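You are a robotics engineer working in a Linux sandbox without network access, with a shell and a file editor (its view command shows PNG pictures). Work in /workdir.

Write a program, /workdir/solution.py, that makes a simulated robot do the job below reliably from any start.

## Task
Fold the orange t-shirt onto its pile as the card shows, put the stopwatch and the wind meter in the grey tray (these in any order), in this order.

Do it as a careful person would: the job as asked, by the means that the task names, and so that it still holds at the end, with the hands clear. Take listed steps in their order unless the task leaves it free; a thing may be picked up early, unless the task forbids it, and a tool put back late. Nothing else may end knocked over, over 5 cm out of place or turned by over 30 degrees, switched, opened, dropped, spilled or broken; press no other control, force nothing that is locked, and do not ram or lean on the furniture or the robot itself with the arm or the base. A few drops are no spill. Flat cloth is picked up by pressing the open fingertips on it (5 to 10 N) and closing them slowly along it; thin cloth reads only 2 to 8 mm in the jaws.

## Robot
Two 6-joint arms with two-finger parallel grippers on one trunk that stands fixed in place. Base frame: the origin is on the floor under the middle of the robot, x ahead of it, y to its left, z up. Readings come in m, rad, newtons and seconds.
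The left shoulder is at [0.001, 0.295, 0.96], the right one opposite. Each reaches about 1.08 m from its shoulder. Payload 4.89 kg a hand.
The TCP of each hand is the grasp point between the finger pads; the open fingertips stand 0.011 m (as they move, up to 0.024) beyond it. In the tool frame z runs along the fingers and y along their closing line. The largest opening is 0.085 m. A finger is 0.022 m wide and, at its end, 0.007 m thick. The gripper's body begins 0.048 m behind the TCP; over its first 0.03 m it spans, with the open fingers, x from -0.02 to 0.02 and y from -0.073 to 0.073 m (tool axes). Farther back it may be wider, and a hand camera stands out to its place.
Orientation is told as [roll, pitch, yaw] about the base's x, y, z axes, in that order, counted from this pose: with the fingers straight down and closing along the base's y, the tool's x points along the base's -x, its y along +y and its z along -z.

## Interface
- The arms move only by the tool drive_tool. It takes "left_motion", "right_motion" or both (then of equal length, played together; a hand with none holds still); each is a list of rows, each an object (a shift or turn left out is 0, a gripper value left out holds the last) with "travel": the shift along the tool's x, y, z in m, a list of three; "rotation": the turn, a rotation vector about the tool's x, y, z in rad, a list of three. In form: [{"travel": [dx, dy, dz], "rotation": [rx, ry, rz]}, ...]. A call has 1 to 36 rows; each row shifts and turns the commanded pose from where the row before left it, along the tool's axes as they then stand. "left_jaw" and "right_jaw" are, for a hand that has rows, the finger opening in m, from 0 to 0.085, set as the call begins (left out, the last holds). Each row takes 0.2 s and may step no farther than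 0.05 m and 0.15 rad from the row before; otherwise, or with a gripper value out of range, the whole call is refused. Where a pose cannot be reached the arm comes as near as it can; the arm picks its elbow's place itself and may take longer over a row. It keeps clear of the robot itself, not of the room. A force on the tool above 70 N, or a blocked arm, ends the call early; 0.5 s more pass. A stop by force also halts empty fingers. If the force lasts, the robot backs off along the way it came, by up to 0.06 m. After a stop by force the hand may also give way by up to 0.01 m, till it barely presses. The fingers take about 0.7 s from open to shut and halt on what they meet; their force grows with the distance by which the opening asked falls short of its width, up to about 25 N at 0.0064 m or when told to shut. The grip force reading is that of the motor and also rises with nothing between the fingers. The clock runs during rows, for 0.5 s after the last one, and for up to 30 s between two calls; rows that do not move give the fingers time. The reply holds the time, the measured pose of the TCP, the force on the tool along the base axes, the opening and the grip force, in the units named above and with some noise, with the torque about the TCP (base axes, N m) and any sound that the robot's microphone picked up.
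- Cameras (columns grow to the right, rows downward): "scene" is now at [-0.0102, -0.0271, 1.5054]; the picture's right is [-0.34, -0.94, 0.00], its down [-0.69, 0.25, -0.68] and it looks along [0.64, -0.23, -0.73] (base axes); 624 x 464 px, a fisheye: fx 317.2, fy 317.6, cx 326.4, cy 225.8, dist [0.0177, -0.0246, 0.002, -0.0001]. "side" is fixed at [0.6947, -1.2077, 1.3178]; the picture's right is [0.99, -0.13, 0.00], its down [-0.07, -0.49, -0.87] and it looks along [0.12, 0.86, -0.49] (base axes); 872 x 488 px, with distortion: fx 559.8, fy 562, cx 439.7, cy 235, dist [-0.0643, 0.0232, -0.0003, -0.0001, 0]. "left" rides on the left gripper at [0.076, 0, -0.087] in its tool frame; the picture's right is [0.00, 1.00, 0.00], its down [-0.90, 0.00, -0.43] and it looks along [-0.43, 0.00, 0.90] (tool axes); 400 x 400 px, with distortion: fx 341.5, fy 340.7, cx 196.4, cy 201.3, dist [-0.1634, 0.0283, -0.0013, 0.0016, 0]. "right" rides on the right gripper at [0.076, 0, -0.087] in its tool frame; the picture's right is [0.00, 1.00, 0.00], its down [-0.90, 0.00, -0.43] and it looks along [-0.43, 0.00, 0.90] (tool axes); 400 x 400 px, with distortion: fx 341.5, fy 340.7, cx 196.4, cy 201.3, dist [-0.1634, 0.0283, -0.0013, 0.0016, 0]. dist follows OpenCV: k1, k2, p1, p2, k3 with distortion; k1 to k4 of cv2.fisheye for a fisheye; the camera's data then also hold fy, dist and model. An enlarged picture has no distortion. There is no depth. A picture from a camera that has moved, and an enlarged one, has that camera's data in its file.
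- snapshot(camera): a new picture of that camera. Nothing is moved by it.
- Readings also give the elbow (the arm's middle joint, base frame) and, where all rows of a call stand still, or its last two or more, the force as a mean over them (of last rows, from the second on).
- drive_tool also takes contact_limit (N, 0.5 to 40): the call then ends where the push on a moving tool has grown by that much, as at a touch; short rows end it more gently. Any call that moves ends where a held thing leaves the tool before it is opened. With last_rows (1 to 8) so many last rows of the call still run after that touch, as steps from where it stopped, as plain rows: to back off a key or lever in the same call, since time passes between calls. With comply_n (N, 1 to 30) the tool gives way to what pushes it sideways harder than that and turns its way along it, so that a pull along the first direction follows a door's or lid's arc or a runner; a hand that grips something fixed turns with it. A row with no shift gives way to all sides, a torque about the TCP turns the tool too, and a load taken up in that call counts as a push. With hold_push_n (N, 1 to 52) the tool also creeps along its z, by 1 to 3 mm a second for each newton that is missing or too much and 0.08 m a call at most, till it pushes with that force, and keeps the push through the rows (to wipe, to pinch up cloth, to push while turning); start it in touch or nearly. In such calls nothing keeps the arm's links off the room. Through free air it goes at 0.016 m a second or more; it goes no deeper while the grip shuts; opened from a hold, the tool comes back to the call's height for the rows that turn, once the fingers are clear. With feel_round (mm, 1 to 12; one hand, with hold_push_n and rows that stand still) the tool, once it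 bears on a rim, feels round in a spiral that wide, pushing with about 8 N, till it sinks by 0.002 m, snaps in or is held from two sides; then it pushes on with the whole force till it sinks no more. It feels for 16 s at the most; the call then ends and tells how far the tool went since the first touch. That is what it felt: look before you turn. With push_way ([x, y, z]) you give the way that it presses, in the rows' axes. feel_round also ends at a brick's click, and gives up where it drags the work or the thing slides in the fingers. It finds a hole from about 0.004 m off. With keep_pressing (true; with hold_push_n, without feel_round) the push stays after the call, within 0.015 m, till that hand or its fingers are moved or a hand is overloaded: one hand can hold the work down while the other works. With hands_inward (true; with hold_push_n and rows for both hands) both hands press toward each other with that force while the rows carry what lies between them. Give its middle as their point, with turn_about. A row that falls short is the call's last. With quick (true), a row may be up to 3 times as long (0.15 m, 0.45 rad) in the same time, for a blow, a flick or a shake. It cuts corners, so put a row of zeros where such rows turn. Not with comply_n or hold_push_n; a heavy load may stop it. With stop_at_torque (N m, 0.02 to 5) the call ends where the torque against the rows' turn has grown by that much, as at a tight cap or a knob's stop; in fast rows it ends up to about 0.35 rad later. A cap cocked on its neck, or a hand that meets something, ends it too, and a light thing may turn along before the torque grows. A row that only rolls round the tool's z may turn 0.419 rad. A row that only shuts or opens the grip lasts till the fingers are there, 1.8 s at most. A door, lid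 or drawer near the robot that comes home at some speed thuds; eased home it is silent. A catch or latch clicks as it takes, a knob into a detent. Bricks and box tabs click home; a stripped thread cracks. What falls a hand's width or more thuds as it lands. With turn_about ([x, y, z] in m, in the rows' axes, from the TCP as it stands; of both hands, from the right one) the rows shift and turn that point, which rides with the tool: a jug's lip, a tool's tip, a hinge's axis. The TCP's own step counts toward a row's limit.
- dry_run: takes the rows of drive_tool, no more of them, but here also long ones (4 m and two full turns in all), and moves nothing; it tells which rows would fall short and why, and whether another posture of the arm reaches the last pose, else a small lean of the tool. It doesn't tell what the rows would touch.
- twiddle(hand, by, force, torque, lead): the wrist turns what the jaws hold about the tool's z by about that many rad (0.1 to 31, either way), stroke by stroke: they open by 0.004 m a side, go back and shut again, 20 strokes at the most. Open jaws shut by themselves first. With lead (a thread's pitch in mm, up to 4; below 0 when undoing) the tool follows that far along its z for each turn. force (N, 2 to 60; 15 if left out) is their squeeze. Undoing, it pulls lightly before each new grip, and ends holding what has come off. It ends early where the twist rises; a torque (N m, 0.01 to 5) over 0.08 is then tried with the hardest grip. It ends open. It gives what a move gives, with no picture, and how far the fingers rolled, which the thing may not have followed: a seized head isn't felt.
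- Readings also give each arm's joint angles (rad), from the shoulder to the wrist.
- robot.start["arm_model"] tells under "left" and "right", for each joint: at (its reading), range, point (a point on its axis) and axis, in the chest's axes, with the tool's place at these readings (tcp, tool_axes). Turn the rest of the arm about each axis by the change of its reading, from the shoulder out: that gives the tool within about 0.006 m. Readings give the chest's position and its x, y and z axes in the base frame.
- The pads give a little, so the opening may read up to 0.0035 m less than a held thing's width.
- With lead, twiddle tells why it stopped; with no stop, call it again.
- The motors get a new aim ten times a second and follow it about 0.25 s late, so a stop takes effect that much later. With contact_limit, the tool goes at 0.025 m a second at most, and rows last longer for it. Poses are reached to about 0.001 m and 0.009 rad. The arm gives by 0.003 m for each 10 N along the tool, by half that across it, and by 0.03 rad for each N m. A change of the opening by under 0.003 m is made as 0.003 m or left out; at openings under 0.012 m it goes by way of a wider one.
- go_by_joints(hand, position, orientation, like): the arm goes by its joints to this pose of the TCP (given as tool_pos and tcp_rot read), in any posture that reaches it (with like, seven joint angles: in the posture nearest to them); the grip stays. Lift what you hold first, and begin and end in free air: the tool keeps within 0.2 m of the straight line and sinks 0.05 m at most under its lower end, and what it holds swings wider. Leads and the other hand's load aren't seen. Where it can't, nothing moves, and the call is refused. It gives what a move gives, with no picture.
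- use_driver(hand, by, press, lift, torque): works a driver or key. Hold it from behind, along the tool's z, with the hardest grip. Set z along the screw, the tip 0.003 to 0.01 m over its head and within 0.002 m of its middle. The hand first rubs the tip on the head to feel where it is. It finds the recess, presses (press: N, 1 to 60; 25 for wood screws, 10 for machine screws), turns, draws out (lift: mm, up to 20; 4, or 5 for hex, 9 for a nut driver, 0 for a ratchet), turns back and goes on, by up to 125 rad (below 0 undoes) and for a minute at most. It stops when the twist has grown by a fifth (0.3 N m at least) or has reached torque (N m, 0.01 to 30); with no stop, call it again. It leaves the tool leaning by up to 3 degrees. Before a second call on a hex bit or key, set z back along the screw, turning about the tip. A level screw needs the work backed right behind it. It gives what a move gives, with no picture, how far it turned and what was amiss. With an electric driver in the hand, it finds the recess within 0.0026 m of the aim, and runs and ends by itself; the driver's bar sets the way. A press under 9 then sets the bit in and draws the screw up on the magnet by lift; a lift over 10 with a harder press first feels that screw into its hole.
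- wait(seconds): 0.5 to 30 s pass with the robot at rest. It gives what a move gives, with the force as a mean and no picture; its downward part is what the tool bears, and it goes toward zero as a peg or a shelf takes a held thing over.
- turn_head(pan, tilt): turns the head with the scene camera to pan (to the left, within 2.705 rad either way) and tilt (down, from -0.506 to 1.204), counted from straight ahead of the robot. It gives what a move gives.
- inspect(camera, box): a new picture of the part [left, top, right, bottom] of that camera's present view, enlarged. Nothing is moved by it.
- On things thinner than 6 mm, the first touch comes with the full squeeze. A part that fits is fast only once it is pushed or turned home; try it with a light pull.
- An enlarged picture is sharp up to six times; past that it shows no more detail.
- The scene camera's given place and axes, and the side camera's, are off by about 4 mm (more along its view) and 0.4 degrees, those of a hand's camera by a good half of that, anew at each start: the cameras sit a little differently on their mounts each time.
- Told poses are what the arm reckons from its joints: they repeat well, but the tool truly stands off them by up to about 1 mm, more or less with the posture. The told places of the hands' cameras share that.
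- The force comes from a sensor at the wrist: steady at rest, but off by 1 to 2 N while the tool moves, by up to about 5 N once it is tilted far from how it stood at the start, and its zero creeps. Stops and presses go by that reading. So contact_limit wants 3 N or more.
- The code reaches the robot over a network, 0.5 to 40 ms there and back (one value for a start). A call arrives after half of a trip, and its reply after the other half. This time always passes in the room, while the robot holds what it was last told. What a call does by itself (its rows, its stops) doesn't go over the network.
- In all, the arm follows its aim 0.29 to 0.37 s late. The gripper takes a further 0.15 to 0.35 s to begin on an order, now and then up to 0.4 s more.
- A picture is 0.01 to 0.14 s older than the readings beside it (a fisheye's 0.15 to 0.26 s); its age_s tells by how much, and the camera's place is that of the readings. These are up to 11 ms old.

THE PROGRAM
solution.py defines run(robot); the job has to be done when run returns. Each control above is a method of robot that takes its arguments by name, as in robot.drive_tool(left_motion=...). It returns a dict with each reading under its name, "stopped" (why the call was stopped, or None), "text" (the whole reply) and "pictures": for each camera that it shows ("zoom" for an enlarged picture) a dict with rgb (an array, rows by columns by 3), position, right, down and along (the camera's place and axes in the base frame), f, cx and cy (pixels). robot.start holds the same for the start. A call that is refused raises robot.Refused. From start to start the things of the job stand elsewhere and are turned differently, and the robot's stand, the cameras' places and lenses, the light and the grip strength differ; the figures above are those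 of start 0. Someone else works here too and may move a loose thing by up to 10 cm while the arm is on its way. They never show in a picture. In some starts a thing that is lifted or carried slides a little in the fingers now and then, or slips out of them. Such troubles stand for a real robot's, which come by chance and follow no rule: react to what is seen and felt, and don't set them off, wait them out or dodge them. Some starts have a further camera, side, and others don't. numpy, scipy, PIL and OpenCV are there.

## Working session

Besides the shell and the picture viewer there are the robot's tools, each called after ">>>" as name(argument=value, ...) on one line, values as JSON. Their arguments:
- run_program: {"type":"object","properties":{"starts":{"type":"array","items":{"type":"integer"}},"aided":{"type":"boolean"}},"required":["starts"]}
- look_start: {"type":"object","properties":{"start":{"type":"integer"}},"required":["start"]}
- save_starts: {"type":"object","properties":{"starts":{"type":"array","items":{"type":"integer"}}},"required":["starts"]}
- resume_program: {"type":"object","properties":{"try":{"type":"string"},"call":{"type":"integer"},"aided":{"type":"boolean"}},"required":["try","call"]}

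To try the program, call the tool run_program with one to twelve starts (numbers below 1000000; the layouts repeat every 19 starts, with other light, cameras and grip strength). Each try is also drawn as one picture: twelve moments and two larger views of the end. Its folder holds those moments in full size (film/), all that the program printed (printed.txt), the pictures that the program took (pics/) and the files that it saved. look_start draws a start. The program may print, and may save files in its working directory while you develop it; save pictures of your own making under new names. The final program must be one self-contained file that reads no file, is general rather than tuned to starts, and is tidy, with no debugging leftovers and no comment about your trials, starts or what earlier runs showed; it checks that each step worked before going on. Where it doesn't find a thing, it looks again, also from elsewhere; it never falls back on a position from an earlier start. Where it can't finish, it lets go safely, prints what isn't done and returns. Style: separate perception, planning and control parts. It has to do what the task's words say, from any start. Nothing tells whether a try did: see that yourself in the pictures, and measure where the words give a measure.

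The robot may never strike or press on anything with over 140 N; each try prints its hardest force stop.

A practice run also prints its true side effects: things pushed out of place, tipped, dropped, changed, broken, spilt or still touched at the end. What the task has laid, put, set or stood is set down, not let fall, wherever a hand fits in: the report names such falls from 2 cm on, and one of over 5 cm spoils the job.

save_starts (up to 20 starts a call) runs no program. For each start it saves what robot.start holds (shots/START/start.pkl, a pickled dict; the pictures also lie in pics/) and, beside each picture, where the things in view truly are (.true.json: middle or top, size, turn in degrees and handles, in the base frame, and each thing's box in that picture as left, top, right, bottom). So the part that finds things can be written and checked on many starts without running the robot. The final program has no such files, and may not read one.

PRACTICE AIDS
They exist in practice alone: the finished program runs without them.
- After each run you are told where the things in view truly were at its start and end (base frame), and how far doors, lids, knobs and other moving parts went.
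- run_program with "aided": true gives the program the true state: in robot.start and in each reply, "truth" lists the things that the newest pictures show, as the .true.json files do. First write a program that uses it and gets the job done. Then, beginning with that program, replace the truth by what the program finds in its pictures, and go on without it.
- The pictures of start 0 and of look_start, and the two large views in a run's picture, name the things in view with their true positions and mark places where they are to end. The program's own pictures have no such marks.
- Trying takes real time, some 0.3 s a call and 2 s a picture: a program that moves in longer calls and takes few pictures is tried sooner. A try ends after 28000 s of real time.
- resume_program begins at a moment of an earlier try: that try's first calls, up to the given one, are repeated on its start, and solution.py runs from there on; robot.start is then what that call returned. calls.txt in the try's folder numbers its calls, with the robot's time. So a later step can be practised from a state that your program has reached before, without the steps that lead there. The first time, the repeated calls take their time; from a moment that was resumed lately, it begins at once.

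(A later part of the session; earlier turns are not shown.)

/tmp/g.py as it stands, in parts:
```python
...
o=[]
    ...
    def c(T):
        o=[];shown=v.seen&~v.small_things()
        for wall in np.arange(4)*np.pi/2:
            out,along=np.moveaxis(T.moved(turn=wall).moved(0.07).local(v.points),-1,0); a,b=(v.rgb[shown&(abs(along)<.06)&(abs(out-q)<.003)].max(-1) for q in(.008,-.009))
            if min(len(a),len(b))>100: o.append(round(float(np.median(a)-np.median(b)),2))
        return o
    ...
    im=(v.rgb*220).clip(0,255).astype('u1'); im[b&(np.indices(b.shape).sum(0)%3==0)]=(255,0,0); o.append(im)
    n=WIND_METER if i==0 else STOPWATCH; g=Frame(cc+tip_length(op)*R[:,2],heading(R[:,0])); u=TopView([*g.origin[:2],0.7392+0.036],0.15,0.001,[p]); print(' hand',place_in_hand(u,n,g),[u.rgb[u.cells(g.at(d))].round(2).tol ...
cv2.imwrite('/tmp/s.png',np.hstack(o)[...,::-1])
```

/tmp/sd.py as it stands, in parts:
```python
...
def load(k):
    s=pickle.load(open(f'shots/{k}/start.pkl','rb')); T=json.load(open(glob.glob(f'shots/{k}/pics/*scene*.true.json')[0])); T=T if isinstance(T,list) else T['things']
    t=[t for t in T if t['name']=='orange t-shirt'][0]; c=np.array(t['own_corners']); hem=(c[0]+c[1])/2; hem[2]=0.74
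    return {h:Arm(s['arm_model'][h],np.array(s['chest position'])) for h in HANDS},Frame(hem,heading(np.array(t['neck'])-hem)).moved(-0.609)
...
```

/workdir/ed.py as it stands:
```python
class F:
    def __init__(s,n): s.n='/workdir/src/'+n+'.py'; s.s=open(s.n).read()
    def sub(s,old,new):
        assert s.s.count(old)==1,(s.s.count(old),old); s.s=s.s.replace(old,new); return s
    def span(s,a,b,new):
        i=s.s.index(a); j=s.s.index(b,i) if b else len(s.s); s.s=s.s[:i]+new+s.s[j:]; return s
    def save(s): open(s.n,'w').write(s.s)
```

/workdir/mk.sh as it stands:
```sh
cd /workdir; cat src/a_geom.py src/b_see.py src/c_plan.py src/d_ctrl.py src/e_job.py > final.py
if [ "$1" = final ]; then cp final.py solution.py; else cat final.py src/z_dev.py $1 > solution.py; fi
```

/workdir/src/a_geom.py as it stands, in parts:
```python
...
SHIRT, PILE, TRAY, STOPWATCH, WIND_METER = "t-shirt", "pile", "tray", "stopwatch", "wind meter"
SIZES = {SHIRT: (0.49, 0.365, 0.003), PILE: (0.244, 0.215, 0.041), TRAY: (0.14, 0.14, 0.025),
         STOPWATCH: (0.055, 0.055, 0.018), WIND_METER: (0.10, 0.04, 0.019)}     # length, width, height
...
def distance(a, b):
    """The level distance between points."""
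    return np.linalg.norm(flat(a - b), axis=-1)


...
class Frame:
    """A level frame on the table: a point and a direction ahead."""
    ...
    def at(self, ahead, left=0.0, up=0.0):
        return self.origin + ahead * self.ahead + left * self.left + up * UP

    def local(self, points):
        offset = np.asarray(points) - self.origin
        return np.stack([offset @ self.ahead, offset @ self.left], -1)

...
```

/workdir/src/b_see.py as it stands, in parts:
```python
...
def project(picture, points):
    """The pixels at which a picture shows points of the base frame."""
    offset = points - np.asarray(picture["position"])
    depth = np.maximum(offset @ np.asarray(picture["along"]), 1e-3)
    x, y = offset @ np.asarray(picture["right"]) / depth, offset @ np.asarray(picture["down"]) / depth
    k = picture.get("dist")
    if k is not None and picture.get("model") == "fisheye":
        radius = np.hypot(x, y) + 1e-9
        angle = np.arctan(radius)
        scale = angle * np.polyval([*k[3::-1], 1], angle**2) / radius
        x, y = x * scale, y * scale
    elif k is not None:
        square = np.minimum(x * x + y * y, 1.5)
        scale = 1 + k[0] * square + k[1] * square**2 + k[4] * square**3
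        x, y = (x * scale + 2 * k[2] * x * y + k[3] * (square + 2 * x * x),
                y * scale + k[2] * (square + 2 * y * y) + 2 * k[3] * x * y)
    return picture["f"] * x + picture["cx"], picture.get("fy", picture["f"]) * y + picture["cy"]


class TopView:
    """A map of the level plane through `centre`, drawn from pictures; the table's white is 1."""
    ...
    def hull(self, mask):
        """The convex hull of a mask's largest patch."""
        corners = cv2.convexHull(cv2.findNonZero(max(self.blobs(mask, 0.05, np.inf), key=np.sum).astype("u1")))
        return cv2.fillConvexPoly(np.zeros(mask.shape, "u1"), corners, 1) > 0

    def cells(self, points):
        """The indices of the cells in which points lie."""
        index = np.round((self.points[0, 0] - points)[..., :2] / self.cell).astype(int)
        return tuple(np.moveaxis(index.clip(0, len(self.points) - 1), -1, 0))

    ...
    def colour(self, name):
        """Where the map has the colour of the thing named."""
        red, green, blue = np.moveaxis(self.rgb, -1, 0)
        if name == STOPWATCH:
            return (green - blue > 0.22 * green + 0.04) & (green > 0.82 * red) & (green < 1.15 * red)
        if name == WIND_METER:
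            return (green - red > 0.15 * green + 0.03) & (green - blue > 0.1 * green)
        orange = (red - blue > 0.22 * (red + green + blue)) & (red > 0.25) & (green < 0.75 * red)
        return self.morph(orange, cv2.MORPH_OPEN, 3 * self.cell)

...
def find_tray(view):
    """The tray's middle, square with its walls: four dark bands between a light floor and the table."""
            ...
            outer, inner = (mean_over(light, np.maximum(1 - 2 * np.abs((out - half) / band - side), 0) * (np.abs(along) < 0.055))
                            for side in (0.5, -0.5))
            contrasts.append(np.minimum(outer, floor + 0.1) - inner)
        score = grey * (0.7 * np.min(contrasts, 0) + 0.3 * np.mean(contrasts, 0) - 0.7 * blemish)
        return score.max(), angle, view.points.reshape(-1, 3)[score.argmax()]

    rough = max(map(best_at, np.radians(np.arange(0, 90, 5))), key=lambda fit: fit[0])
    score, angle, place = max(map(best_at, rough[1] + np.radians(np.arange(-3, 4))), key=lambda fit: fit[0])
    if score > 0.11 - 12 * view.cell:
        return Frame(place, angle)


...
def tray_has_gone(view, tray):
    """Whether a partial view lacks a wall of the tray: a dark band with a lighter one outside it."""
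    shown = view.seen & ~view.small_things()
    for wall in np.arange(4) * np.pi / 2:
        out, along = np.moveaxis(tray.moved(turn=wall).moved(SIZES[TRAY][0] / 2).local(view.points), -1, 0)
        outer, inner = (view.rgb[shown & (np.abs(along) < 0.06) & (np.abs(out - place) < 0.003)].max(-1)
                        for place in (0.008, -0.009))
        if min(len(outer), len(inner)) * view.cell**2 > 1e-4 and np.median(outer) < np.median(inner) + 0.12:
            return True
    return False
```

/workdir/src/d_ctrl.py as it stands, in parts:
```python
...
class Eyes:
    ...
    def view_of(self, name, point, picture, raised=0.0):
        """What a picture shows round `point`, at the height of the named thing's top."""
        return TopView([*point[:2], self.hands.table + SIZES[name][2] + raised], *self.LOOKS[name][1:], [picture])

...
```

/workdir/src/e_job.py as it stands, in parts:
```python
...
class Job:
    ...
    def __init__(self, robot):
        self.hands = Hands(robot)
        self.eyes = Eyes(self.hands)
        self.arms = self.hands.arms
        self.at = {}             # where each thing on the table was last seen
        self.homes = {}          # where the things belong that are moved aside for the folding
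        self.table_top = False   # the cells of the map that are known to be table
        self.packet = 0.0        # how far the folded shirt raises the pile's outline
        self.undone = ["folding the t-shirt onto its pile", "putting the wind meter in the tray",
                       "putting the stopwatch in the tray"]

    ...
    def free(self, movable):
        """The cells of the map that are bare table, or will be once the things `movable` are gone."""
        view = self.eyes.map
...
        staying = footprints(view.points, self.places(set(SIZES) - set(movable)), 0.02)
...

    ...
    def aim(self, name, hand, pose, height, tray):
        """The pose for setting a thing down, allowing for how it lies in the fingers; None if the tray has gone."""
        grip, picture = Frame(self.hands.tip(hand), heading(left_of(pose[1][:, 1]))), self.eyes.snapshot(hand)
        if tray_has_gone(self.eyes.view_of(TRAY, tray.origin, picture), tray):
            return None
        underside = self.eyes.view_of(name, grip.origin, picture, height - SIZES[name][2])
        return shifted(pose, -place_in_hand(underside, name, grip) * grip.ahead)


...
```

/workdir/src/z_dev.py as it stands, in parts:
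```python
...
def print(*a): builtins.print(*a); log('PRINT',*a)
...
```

```bash
cd /workdir; python3 - <<'E'
from ed import F
F('b_see').sub("(green > 0.82 * red)","(green > 0.76 * red)").sub("(np.abs(out - place) < 0.003)].max(-1)","(np.abs(out - place) < 0.006)].max(-1)").sub("view.cell**2 > 1e-4 and np.median(outer) < np.median(inner) + 0.12:","view.cell**2 > 2e-4 and np.percentile(outer, 75) < np.percentile(inner, 25) + 0.2:").save()
F('e_job').sub('''        if tray_has_gone(self.eyes.view_of(TRAY, tray.origin, picture), tray):
            return None
''','''        confirmed = self.doubted and distance(self.doubted.origin, tray.origin) < 0.01
        if not confirmed and tray_has_gone(self.eyes.view_of(TRAY, tray.origin, picture), tray):
            self.doubted = tray
            return None
''').sub('''        self.packet = 0.0 ''','''        self.doubted = None      # where the tray was last thought to have gone from
        self.packet = 0.0 ''').save()
s=open('/tmp/g.py').read().replace("(abs(out-q)<.003)","(abs(out-q)<.006)").replace(">100: o.append(round(float(np.median(a)-np.median(b)),2))",">200: o.append(round(float(np.percentile(a,75)-np.percentile(b,25)),2))").replace(",[u.rgb[u.cells(g.at(d))].round(2).tolist() for d in (0.012,0.018,0.024)]",", c(Frame([0.738,0.119,0.7642],np.radians(-106)))")
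open('/tmp/g.py','w').write(s)
E
python3 /tmp/g.py; sed -i 's/spheres(\*p\[.poses.\]\[h\])/spheres(*p["poses"][h],0.085)/' tp.py; python3 tp.py | grep fine; sh mk.sh;  (SLIP=0.2 python3 mock4.py 6 & python3 mock4.py 17; wait) | tail -4;  (SLIP=0.2 python3 mock4.py 13 & python3 mock4.py 8; wait) | tail -4; grep -hE "WARN|Error|GONE" /tmp/m/{6,17,13,8}/log.txt
```

```text
0 [0.79, 0.49] [[0.47, 0.34, 0.51, 0.6], [0.44, -0.05, 0.04, 0.4], [0.43, -0.08, -0.41, 0.8], [0.42, 0.01, -0.11, 0.17]]
 hand -0.0008169813282383406 [0.79, 0.49]
1 [] [[9, 9, 9, 0.25], [9, 9, 9, 0.14], [0.71, 9, 0.06, -0.29], [0.19, 0.51, 9, 0.13]]
 hand 0.0038196290769740467 [0.09, 0.06, 0.48]
2 [0.53, 0.84] [[0.53, 0.27, 0.53, 0.63], [0.53, -0.14, -0.02, 0.4], [0.53, -0.26, 0.02, -0.38], [0.6, 0.13, 0.03, 0.1]]
 hand -0.0025000634541392786 [0.02, -0.14]
3 [0.36, 0.82] [[0.36, 0.23, 0.36, 0.6], [0.36, -0.1, 0.3, 0.4], [0.36, -0.29, 0.02, -0.36], [0.5, 0.13, 0.04, 0.08]]
 hand -0.0022227184272684414 [0.04, -0.15]
            fine     -2   3   0° |    1  -1  -3° |   -1   1   0° |   -1   1   0° |   -0   2   1° |   -0  -2   1°
            fine      7  -1  -0° |    1   0  -1° |    3   2   1° |    3   1   0° |    3  -4  -3° |   -3   5  -0°
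            fine      5  -4  -0° |    1   4   1° |    4  -2   0° |    3  -1   0° |   -1  -3   2° |   -1   3  -0°
            fine      2  -1   0° |    0  -1  -1° |    2  -2   0° |    1  -2   0° |   -0  -0   9° |    0   1   1°
            fine     -6   2   0° |   -1   0  -2° |   -3   0   0° |   -3   0   0° |   -2   1   1° |    2   2   0°
            fine      3  -4   0° |   -5  -2  -1° |   -1  -2   1° |   -1  -2   2° |   -0  -5  -2° |    0  -5   0°
            fine     -3   3   0° |   -5   2  -1° |   -2   2   0° |   -1   1   0° |   -2   1  -4° |    2  -1   0°
WORLD 17 {'pile': ([0.966, 0.408, 1], [0.967, 0.408, 0]), 'tray': ([0.703, 0.346, 5], [0.703, 0.346, 5]), 'stopwatch': ([0.826, -0.284, 15], [0.709, 0.309, 99]), 'wind meter': ([0.842, -0.391, -142], [0.693, 0.373, -171])} t 379 cpu 85
Stopped because the tray is not to be found
Not done: putting the stopwatch in the tray
WORLD 6 {'pile': ([0.966, 0.408, 1], [0.967, 0.41, -2]), 'tray': ([0.71, 0.328, 2], [0.71, 0.328, 10]), 'stopwatch': ([0.817, -0.269, 36], [0.713, 0.293, 107]), 'wind meter': ([0.688, -0.267, -178], [0.698, 0.354, -166])} t 375 cpu 91
WORLD 13 {'pile': ([0.965, 0.408, 1], [0.698, 0.224, 94]), 'tray': ([0.689, 0.312, 2], [0.676, 0.784, -2]), 'stopwatch': ([0.818, -0.234, -20], [0.675, 0.952, -19]), 'wind meter': ([0.879, -0.339, 85], [0.768, 0.939, 85])} t 257 cpu 47
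Stopped because the tray is not to be found
Not done: putting the stopwatch in the tray
WORLD 8 {'pile': ([0.965, 0.408, 1], [0.965, 0.406, 3]), 'tray': ([0.715, 0.355, -4], [0.715, 0.355, -4]), 'stopwatch': ([0.746, -0.25, -1], [0.715, 0.393, -90]), 'wind meter': ([0.702, -0.36, 146], [0.71, 0.326, 180])} t 559 cpu 96
GONE True cells 1472 [0.52 0.74 0.8  0.8 ]  m_21
GONE True cells 1514 [0.52 0.74 0.8  0.8 ]  m_21
GONE True cells 1412 [0.52 0.63 0.74 0.8 ]  m_36
```

```bash
cd /workdir; grep -vE "^[a-z_]+<" /tmp/m/13/log.txt | cut -c1-150 | tail -22; grep -B3 "PRINT Stopped" /tmp/m/13/log.txt | cut -c1-220
```

```text
FOUND t-shirt [0.85, -0.0, 0]  m_18
plan plan_sides_in cost 1.04 slack -0.000 {'right': 1, 'left': 1} right cpu 3.4
FOLD  [0.777, -0.207, 60] L 0.489 W 0.196 out 0.002 m_19
FOUND pile [0.965, 0.408, 1]  m_20
plan plan_slide cost 0.00 slack 0.044 {'left': 1} left cpu 0.0
FOUND pile [0.699, 0.215, 95]  m_21
plan plan_halving cost 0.36 slack -0.000 {'left': 1, 'right': -1} left cpu 5.8
FOLD  [0.699, 0.215, 95] L 0.243 W 0.214 out 0.001 m_22
PUSH  wall -1.6 off 0.065 to [0.777, 0.213, 82] slack -0.000
PUSH  wall 0.0 off 0.065 to [0.699, 0.225, 94] slack 0.059
FOUND pile [0.698, 0.224, 94]  m_23
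PUSH  wall -1.6 off 0.065 to [0.779, 0.221, 80] slack -0.000
PUSH  wall 0.0 off 0.045 to [0.697, 0.232, 93] slack 0.062
PUSH  wall 1.6 off -0.065 to [0.698, 0.224, 94] slack -0.007
PRINT Stopped because the pile does not go back to its place
PUSH  wall -1.6 off 0.065 to [0.779, 0.221, 80] slack -0.000
PUSH  wall 0.0 off 0.045 to [0.697, 0.232, 93] slack 0.062
PUSH  wall 1.6 off -0.065 to [0.698, 0.224, 94] slack -0.007
PRINT While tidying up: the pile does not go back to its place
PRINT Not done: putting the wind meter in the tray; putting the stopwatch in the tray; putting the tray back; putting the pile back
END
PRINT WORLD 13 {'pile': ([0.965, 0.408, 1], [0.698, 0.224, 94]), 'tray': ([0.689, 0.312, 2], [0.676, 0.784, -2]), 'stopwatch': ([0.818, -0.234, -20], 
PUSH  wall -1.6 off 0.065 to [0.779, 0.221, 80] slack -0.000
PUSH  wall 0.0 off 0.045 to [0.697, 0.232, 93] slack 0.062
PUSH  wall 1.6 off -0.065 to [0.698, 0.224, 94] slack -0.007
PRINT Stopped because the pile does not go back to its place
```

```bash
cd /workdir; python3 - <<'E'
from ed import F
F('e_job').sub('''        table = view.hull(self.free(SIZES))
        depth = np.minimum(view.depth(free | ~table), view.depth(table) + overhang)
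''','''        inland = view.depth(view.hull(self.free(SIZES)))
        depth = np.minimum(view.depth(free | (inland < overhang / 2)), inland + overhang)
''').save()
F('b_see').span("    light = np.where(view.seen & ~contents","    rough = max(",'''    light, shown = view.rgb.max(-1), view.seen & ~contents
    steps = np.arange(-int(0.115 / view.cell), int(0.115 / view.cell) + 1) * view.cell
    offsets = -np.stack(np.meshgrid(steps, steps, [0], indexing="ij"), -1)[:, :, 0]

    def mean_over(image, weights):
        return cv2.filter2D(image.astype("f4"), -1, (weights / weights.sum()).astype("f4"))

    def lightness(weights, power=1):
        return (mean_over(light**power * shown, weights) + 0.05 * 0.8**power) / (mean_over(shown, weights) + 0.05)

    middle = distance(offsets, 0) < 0.035
    floor = lightness(middle)
    grey = mean_over((np.ptp(view.rgb, axis=-1) < 0.14) & view.seen | contents, middle) > 0.9
    blemish = np.sqrt(np.maximum(lightness(middle, 2) - floor**2, 0)) + 0.1 * distance(view.points, view.centre)

    def best_at(angle):
        contrasts = []
        for wall in angle + np.arange(4) * np.pi / 2:
            out, along = np.moveaxis(Frame([0, 0, 0], wall).local(offsets), -1, 0)
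            outer, inner = (lightness(np.maximum(1 - 2 * np.abs((out - half) / band - side), 0) * (np.abs(along) < 0.055))
                            for side in (0.5, -0.5))
            contrasts.append(np.minimum(outer, np.maximum(floor + 0.1, contents.any())) - inner)
        score = grey * (0.7 * np.min(contrasts, 0) + 0.3 * np.mean(contrasts, 0) - 0.7 * blemish)
        return score.max(), angle, view.points.reshape(-1, 3)[score.argmax()]

''').sub("np.maximum(floor + 0.1, contents.any())","floor + 0.1").save()
E
python3 tp.py; cat > /tmp/t2.py <<'E'
import pickle,time
exec(open('/workdir/src/a_geom.py').read()+open('/workdir/src/b_see.py').read().replace("    if score > 0.11","    print('score %.2f'%score,end=' ')\n    if score > 0.11"))
P=[p for p in pickle.load(open('/workdir/runs/022_start0/pics.pkl','rb')) if p['rgb'].shape[0]==400 and 1.05<p['position'][2]<1.13 and abs(p['position'][1]-0.15)<0.1 and p['position'][0]<0.85]
for p in P:
    t=time.time(); f=find_tray(TopView([0.738,0.15,0.7642],0.15,0.001,[p])); print(f and (f.origin.round(3),np.degrees(f.angle).round()),round(time.time()-t,1))
E
python3 /tmp/t2.py
```

```text
020_start27 coarse    2  14   2° | None |   -4  -2   3° |   11   8   1° |   -4 -13   2° t 0.3 3.2
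plate None second True
            fine     -2   3   0° |    1  -1  -3° |   -1   1   0° |   -1   1   0° |   -0   2   1° |   -0  -2   1°
021_start19 coarse    0   7   1° |   12   7  -1° |    1   2   1° |   -3   6 103° |    2  -7  -2° t 0.2 3.2
plate None second True
            fine      7  -1  -0° |    1   0  -1° |    3   2   1° |    3   1   0° |    3  -4  -3° |   -3   5  -0°
021_start25 coarse   -0   8   0° |   20   4  -1° |    5   2  -2° |   -1   3  99° |   -1   0  -2° t 0.2 3.2
plate None second True
            fine      5  -4  -0° |    1   4   1° |    4  -1   0° |    3  -1   0° |   -1  -3   2° |   -1   3  -0°
021_start30 coarse    6   2   0° |   19 -32 -87° |   -2  -5   4° |   -1   0  69° |   -0   1   2° t 0.3 3.3
plate None second True
            fine      2  -1   0° |    0  -1  -1° |    2  -2   0° |    1  -2   0° |   -0  -0   9° |    0   1   1°
021_start32 coarse   -1   4   0° | None |   -6  -1   1° |    8   8  20° |    4 -11   1° t 0.3 3.2
plate None second True
            fine     -6   2   0° |   -1   0  -2° |   -3   0   0° |   -3   0   0° |   -2   1   1° |    2   2   0°
021_start48 coarse   10   1  -0° |   40   9  -1° |   15   8   1° |   18  -4 171° |   17  -6  -6° t 0.2 3.1
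plate None second False
            fine      3  -4   0° |   -5  -2  -1° |   -1  -2   1° |   -1  -2   2° |   -0  -5  -2° |    0  -5   0°
021_start54 coarse    7  16   1° |   34  26   2° |    8  22   5° |   20  14 156° |  -21 -13   2° t 0.2 3.3
plate None second True
            fine     -3   3   0° |   -5   2  -1° |   -2   2   0° |   -1   1   0° |   -2   1  -4° |    2  -1   0°
score 0.18 (array([0.738, 0.117, 0.764]), np.float64(74.0)) 3.8
score 0.22 (array([0.74 , 0.117, 0.764]), np.float64(74.0)) 3.8
score 0.15 (array([0.739, 0.119, 0.764]), np.float64(77.0)) 3.7
score 0.26 (array([0.737, 0.119, 0.764]), np.float64(74.0)) 3.8
score 0.27 (array([0.736, 0.119, 0.764]), np.float64(74.0)) 3.9
score 0.19 (array([0.738, 0.116, 0.764]), np.float64(74.0)) 3.9
score 0.15 (array([0.738, 0.117, 0.764]), np.float64(73.0)) 3.8
score 0.29 (array([0.737, 0.12 , 0.764]), np.float64(74.0)) 3.9
score 0.24 (array([0.739, 0.191, 0.764]), np.float64(78.0)) 3.5
score 0.29 (array([0.739, 0.191, 0.764]), np.float64(78.0)) 3.4
score 0.27 (array([0.739, 0.191, 0.764]), np.float64(78.0)) 3.5
score 0.28 (array([0.739, 0.191, 0.764]), np.float64(78.0)) 3.8
score 0.28 (array([0.739, 0.191, 0.764]), np.float64(78.0)) 3.6
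score 0.24 (array([0.739, 0.191, 0.764]), np.float64(78.0)) 3.8
score 0.28 (array([0.739, 0.191, 0.764]), np.float64(78.0)) 4.0
```

```bash
cd /workdir && sh mk.sh && wc -l src/*.py solution.py final.py && ls && nproc
```

```text
   230 src/a_geom.py
   261 src/b_see.py
   535 src/c_plan.py
   277 src/d_ctrl.py
   270 src/e_job.py
     1 src/keys.py
    84 src/z_dev.py
  1657 solution.py
  1573 final.py
  4888 total
__pycache__
dump.py
ed.py
exp
final.py
kin.py
lib.py
lib2.py
lib3.py
mk.sh
mock.py
mock2.py
mock3.py
mock4.py
old
per.py
pics
rect.py
rep.sh
runs
search.py
sheet.py
shots
solution.py
src
start0
t.py
t2.py
tp.py
2
```

```bash
cd /workdir && cat src/e_job.py
```

```text
# --------------------------------------------------------------------------
# The job
# --------------------------------------------------------------------------

class Job:
    """The steps of the job, each checked before the next."""

    def __init__(self, robot):
        self.hands = Hands(robot)
        self.eyes = Eyes(self.hands)
        self.arms = self.hands.arms
        self.at = {}             # where each thing on the table was last seen
        self.homes = {}          # where the things belong that are moved aside for the folding
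        self.table_top = False   # the cells of the map that are known to be table
        self.doubted = None      # where the tray was last thought to have gone from
        self.packet = 0.0        # how far the folded shirt raises the pile's outline
        self.undone = ["folding the t-shirt onto its pile", "putting the wind meter in the tray",
                       "putting the stopwatch in the tray"]

    def do(self):
        self.look_over()
        layout = choose_layout(self.arms, self.at[SHIRT], self.at[PILE], self.clearance(self.at))
        self.make_room(layout)
        strip, width = self.fold_sides(layout)
        self.fold_onto_pile(self.fetch_pile(layout, strip, width))
        self.undone.pop(0)
        self.put_back()
        self.stow()
        self.hands.rest()

    def give_up(self, trouble):
        """Let go, tidy up as far as can be and tell what is left."""
        print("Stopped because", trouble)
        for step in (self.hands.let_go, self.put_back, self.hands.rest):
            try:
                step()
            except (Trouble, self.hands.robot.Refused) as further:
                print("While tidying up:", further)
        print("Not done:", "; ".join(self.undone + [f"putting the {name} back" for name in self.homes]))

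    def places(self, names):
        return {name: self.at[name] for name in names if name in self.at}

    def see(self, name, hand=None):
        self.at[name] = self.eyes.locate(name, self.at.get(name), hand, self.packet * (name == PILE))
        return self.at[name]

    def free(self, movable):
        """The cells of the map that are bare table, or will be once the things `movable` are gone."""
        view = self.eyes.map
        self.table_top = self.table_top | view.bare() | footprints(view.points, self.at, 0.018)
        staying = footprints(view.points, self.places(set(SIZES) - set(movable)), 0.02)
        return view.morph(self.table_top, cv2.MORPH_CLOSE, 0.025) & ~staying

    def clearance(self, movable, overhang=0.0):
        """A function that tells how far points lie inside such table, or within `overhang` beyond its edge."""
        view, free = self.eyes.map, self.free(movable)
        inland = view.depth(view.hull(self.free(SIZES)))
        depth = np.minimum(view.depth(free | (inland < overhang / 2)), inland + overhang)
        return lambda points: depth[view.cells(points)]

    def spot(self, start, size, hands, allowed, passable):
        """The nearest free spot for the hands among the cells `allowed`, with a way to it over the things `passable`."""
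        for _ in range(5):
            place = free_spot(self.eyes.map, self.free(()) & allowed, self.free(passable), start, size,
                              [self.arms[h] for h in hands])
            if place:
                return place
            if not self.eyes.explore(self.at[TRAY].origin):
                break
        raise Trouble("there is no free place on the table")

    def look_over(self):
        """Find all the things, and the table's height."""
        self.hands.follow({h: [shifted(self.hands.pose(h), max(self.hands.table + 0.39 - self.hands.pose(h)[0][2], 0) * UP)]
                           for h in HANDS})
        self.eyes.survey()
        for name in (SHIRT, STOPWATCH, WIND_METER, PILE, TRAY):
            self.see(name)
        spot = self.spot(self.at[TRAY], 0.07, HANDS, True, self.at).origin
        self.hands.touch_table(handiest(self.arms, [spot]), spot)
        self.at = {name: Frame([*f.origin[:2], self.hands.table], f.angle) for name, f in self.at.items()}

    def make_room(self, layout):
        """Move aside what stands in the way of the folding."""
        needed = self.at[SHIRT], self.at[PILE], layout
        allowed = elbow_room(self.eyes.map.points, *needed) > 0
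        for name in (TRAY, WIND_METER, STOPWATCH):
            place = self.at[name].origin
            if elbow_room(place, *needed) < half_span(name):
                hands = [h for h in HANDS if distance(place, self.arms[h].base) < 0.95] or [handiest(self.arms, [place])]
                size, passable = (half_span(name), [TRAY]) if name == TRAY else (half_span(name) + 0.02, self.at)
                spot = self.spot(self.at[name], size, hands, allowed, passable)
                self.move(name, spot, 0.025)

    def fold_sides(self, layout):
        """Fold both sides and sleeves to the shirt's back; gives the strip's frame and width."""
        shirt = self.see(SHIRT)
        for _ in range(3):
            plan = plan_sides_in(self.arms, shirt, layout.strip, layout.side, layout.hem_hand)
            if plan.slack < -0.008:
                raise Trouble("the shirt lies out of reach")
            self.hands.pinch_both(plan, SIDE_OPENING, SIZES[SHIRT][2])
            self.hands.lay_cloth(plan, [(8, 0.04, 2), (12, 0.03, 0), (16, 0.025, 0)], 0.018)
            self.at.pop(SHIRT, None)
            view = self.eyes.look(SHIRT, layout.strip.origin, along=layout.strip.ahead, raised=0.004)
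            strip, length, width, excess = measure_fold(view, layout.strip.angle)
            strip.origin[2] = self.hands.table
            if abs(length - SIZES[SHIRT][0]) < 0.04 and abs(width - 0.2) < 0.025 and excess < 0.025:
                return strip, width
            shirt = strip.moved(0, layout.side * ((width - FOLD_WIDTH) / 2 - 0.006))
        raise Trouble("the shirt's sides do not stay folded in")

    def fetch_pile(self, layout, strip, width):
        """Slide the pile to where both hands reach it; gives the plan for laying the shirt on it there."""
        hand = handiest(self.arms, [self.at[PILE].origin])
        pile = self.homes[PILE] = self.see(PILE, hand)
        for _ in range(3):
            self.hands.slide(hand, plan_slide(self.arms, hand, slide_way(pile, pile.toward(layout.pile, 1.05))))
            self.at[PILE] = layout.pile
            pile = self.see(PILE, hand)
            plan = plan_halving(self.arms, strip, width, pile, layout.edges)
            if plan.slack > -0.004 and distance(pile.origin, layout.pile.origin) < 0.04:
                return plan
        raise Trouble("the pile does not come within reach of both hands")

    def fold_onto_pile(self, plan):
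        """Fold the strip in half, hem underneath, onto the pile, and measure the packet."""
        self.hands.pinch_both(plan, CROSS_OPENING, 2 * SIZES[SHIRT][2])
        self.hands.lay_cloth(plan, [(3, 0.025, 0), (8, 0.035, 3), (14, 0.025, 0)], 0.024)
        self.packet, pile = 0.017, self.at[PILE]
        frame, length, width, excess = measure_fold(self.eyes.look(PILE, pile.origin, raised=self.packet), pile.angle)
        if max(length - SIZES[PILE][0], width - SIZES[PILE][1]) > 0.04 or excess > 0.025:
            raise Trouble(f"the shirt lies untidily on the pile, {length:.2f} by {width:.2f} m")

    def put_back(self):
        """Bring the pile and the tray back to where they stood."""
        if PILE in self.homes:
            self.push_pile(self.homes[PILE])
            del self.homes[PILE]
        if TRAY in self.homes:
            self.move(TRAY, self.homes[TRAY], 0.015)
            del self.homes[TRAY]

    def push_pile(self, home):
        """Push the pile home by its walls, so that nothing presses on the shirt."""
        hand = handiest(self.arms, [home.origin])
        for _ in range(10):
            push = next_push(self.arms, hand, self.at[PILE], home, self.clearance([PILE], 0.11))
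            if push is None:
                break
            plan, self.at[PILE] = push
            self.hands.push(hand, plan)
            self.see(PILE, hand)
        if distance(self.at[PILE].origin, home.origin) > 0.04 or abs(wrap(self.at[PILE].angle - home.angle)) > 0.3:
            raise Trouble("the pile does not go back to its place")

    def move(self, name, goal, tolerance):
        """Carry a thing to a place on the table."""
        hand = handiest(self.arms, [self.at[name].origin, goal.origin])
        for _ in range(6):
            if distance(self.see(name, hand).origin, goal.origin) < tolerance:
                return
            if name == TRAY:
                self.homes.setdefault(TRAY, self.at[TRAY])
            self.carry(name, goal, hand)
        raise Trouble(f"the {name} could not be moved")

    def stow(self):
        """Put the wind meter in the tray, and the stopwatch beside it."""
        for _ in range(14):
            hand = handiest(self.arms, [self.at[name].origin for name in (TRAY, WIND_METER, STOPWATCH)])
            tray, wind_meter = self.see(TRAY, hand), self.see(WIND_METER, hand)
            beside, spare = stopwatch_place(tray, wind_meter)
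            if in_tray(tray, WIND_METER, wind_meter) and (spare > 0.001 or stowed_beside(tray, wind_meter, self.at[STOPWATCH])):
                self.undone = ["putting the stopwatch in the tray"]
                if stowed_beside(tray, wind_meter, self.see(STOPWATCH, hand)):
                    self.undone = []
                    return
                name, goal = STOPWATCH, beside
            else:
                name, goal = WIND_METER, wind_meter_place(tray, self.at[STOPWATCH])
            self.bring(name, goal)
        raise Trouble(f"the {name} does not get into the tray")

    def bring(self, name, goal):
        """One try at taking a thing into the tray or, if no hand reaches both well, at bringing it nearer."""
        thing = self.at[name]
        hand = handiest(self.arms, [thing.origin, goal.origin])
        if distance(goal.origin, self.arms[hand].base) > 1.02:
            hand = other(hand)
        if distance(thing.origin, self.arms[hand].base) < 0.93:
            self.carry(name, goal, hand, self.at[TRAY])
        else:
            spot = self.spot(thing, half_span(name) + 0.02, [hand], True, self.at)
            self.carry(name, spot, handiest(self.arms, [thing.origin, spot.origin]))

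    def ground(self, point):
        """How far above the table a small thing lies at this point."""
        return TRAY_FLOOR * footprints(point, self.places((SHIRT, TRAY)), 0.0)

    def approach(self, name, goal, hand, width):
        """Hover over a thing and follow it if it has moved; gives the plan and the poses for carrying it."""
        for _ in range(3):
            start = self.at[name]
            plan = plan_carry(self.arms, hand, name, start, goal, self.at[PILE])
            if plan.slack < -0.008:
                raise Trouble(f"the {name} lies out of reach")
            tips = plan.tips[hand] + (0.012 if name == TRAY else 0.003) * UP
            poses = [standing(tip, axes, width) for tip, axes in zip(tips, plan.axes[hand])]
            self.hands.travel({hand: shifted(poses[0], -0.11 * poses[0][1][:, 2])})
            if name == TRAY:
                return plan, poses
            seen = find(name, self.eyes.view_of(name, start.origin, self.eyes.snapshot(hand), self.ground(start.origin)))
            if seen is None:
                break
            if distance(seen.origin, start.origin) < 0.006:
                return plan, poses
            self.at[name] = Frame([*seen.origin[:2], self.hands.table], seen.angle)
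        return None, None

    def carry(self, name, goal, hand, tray=None):
        """One try at taking a thing to `goal`, low over the table; the caller looks where it has ended.

        If it cannot be set down there, or the `tray` for it has gone, it is taken back.
        """
        hands, width = self.hands, TRAY_WALL if name == TRAY else SIZES[name][1]
        plan, poses = self.approach(name, goal, hand, width)
        if plan is None:
            return
        first, last = (shifted(poses[k], self.ground(plan.tips[hand][k]) * (name != TRAY) * UP) for k in (0, -1))
        if not hands.take(hand, first, width, width + 0.026):
            return
        opening = 0.03 if name == TRAY else width + 0.006
        things = self.places({TRAY, STOPWATCH, WIND_METER} - {name})
        heights = np.full(len(poses), 0.006) if name == TRAY else carry_heights(plan.tips[hand], things)
        way = [shifted(pose, height * UP) for pose, height in zip(poses, heights)]
        if hands.follow({hand: way}, 0.03, rest=1) and hands.holds(hand):
            last = self.aim(name, hand, last, heights[-1], tray) if tray else last
            if last and hands.lower(hand, last):
                self.at[name] = goal
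                hands.release(hand, opening)
                return
            if hands.holds(hand):
                hands.follow({hand: way[::-1]}, 0.03)
        if hands.holds(hand):
            hands.feel(hand, shifted(hands.pose(hand), -0.06 * UP))
        offset = flat(self.at[name].origin - plan.tips[hand][0])
        self.at[name] = Frame([*(hands.tip(hand) + offset)[:2], hands.table], self.at[name].angle)
        hands.release(hand, opening)

    def aim(self, name, hand, pose, height, tray):
        """The pose for setting a thing down, allowing for how it lies in the fingers; None if the tray has gone."""
        grip, picture = Frame(self.hands.tip(hand), heading(left_of(pose[1][:, 1]))), self.eyes.snapshot(hand)
        confirmed = self.doubted and distance(self.doubted.origin, tray.origin) < 0.01
        if not confirmed and tray_has_gone(self.eyes.view_of(TRAY, tray.origin, picture), tray):
            self.doubted = tray
            return None
        underside = self.eyes.view_of(name, grip.origin, picture, height - SIZES[name][2])
        return shifted(pose, -place_in_hand(underside, name, grip) * grip.ahead)


def run(robot):
    job = Job(robot)
    try:
        job.do()
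    except (Trouble, robot.Refused) as trouble:
        job.give_up(trouble)
```

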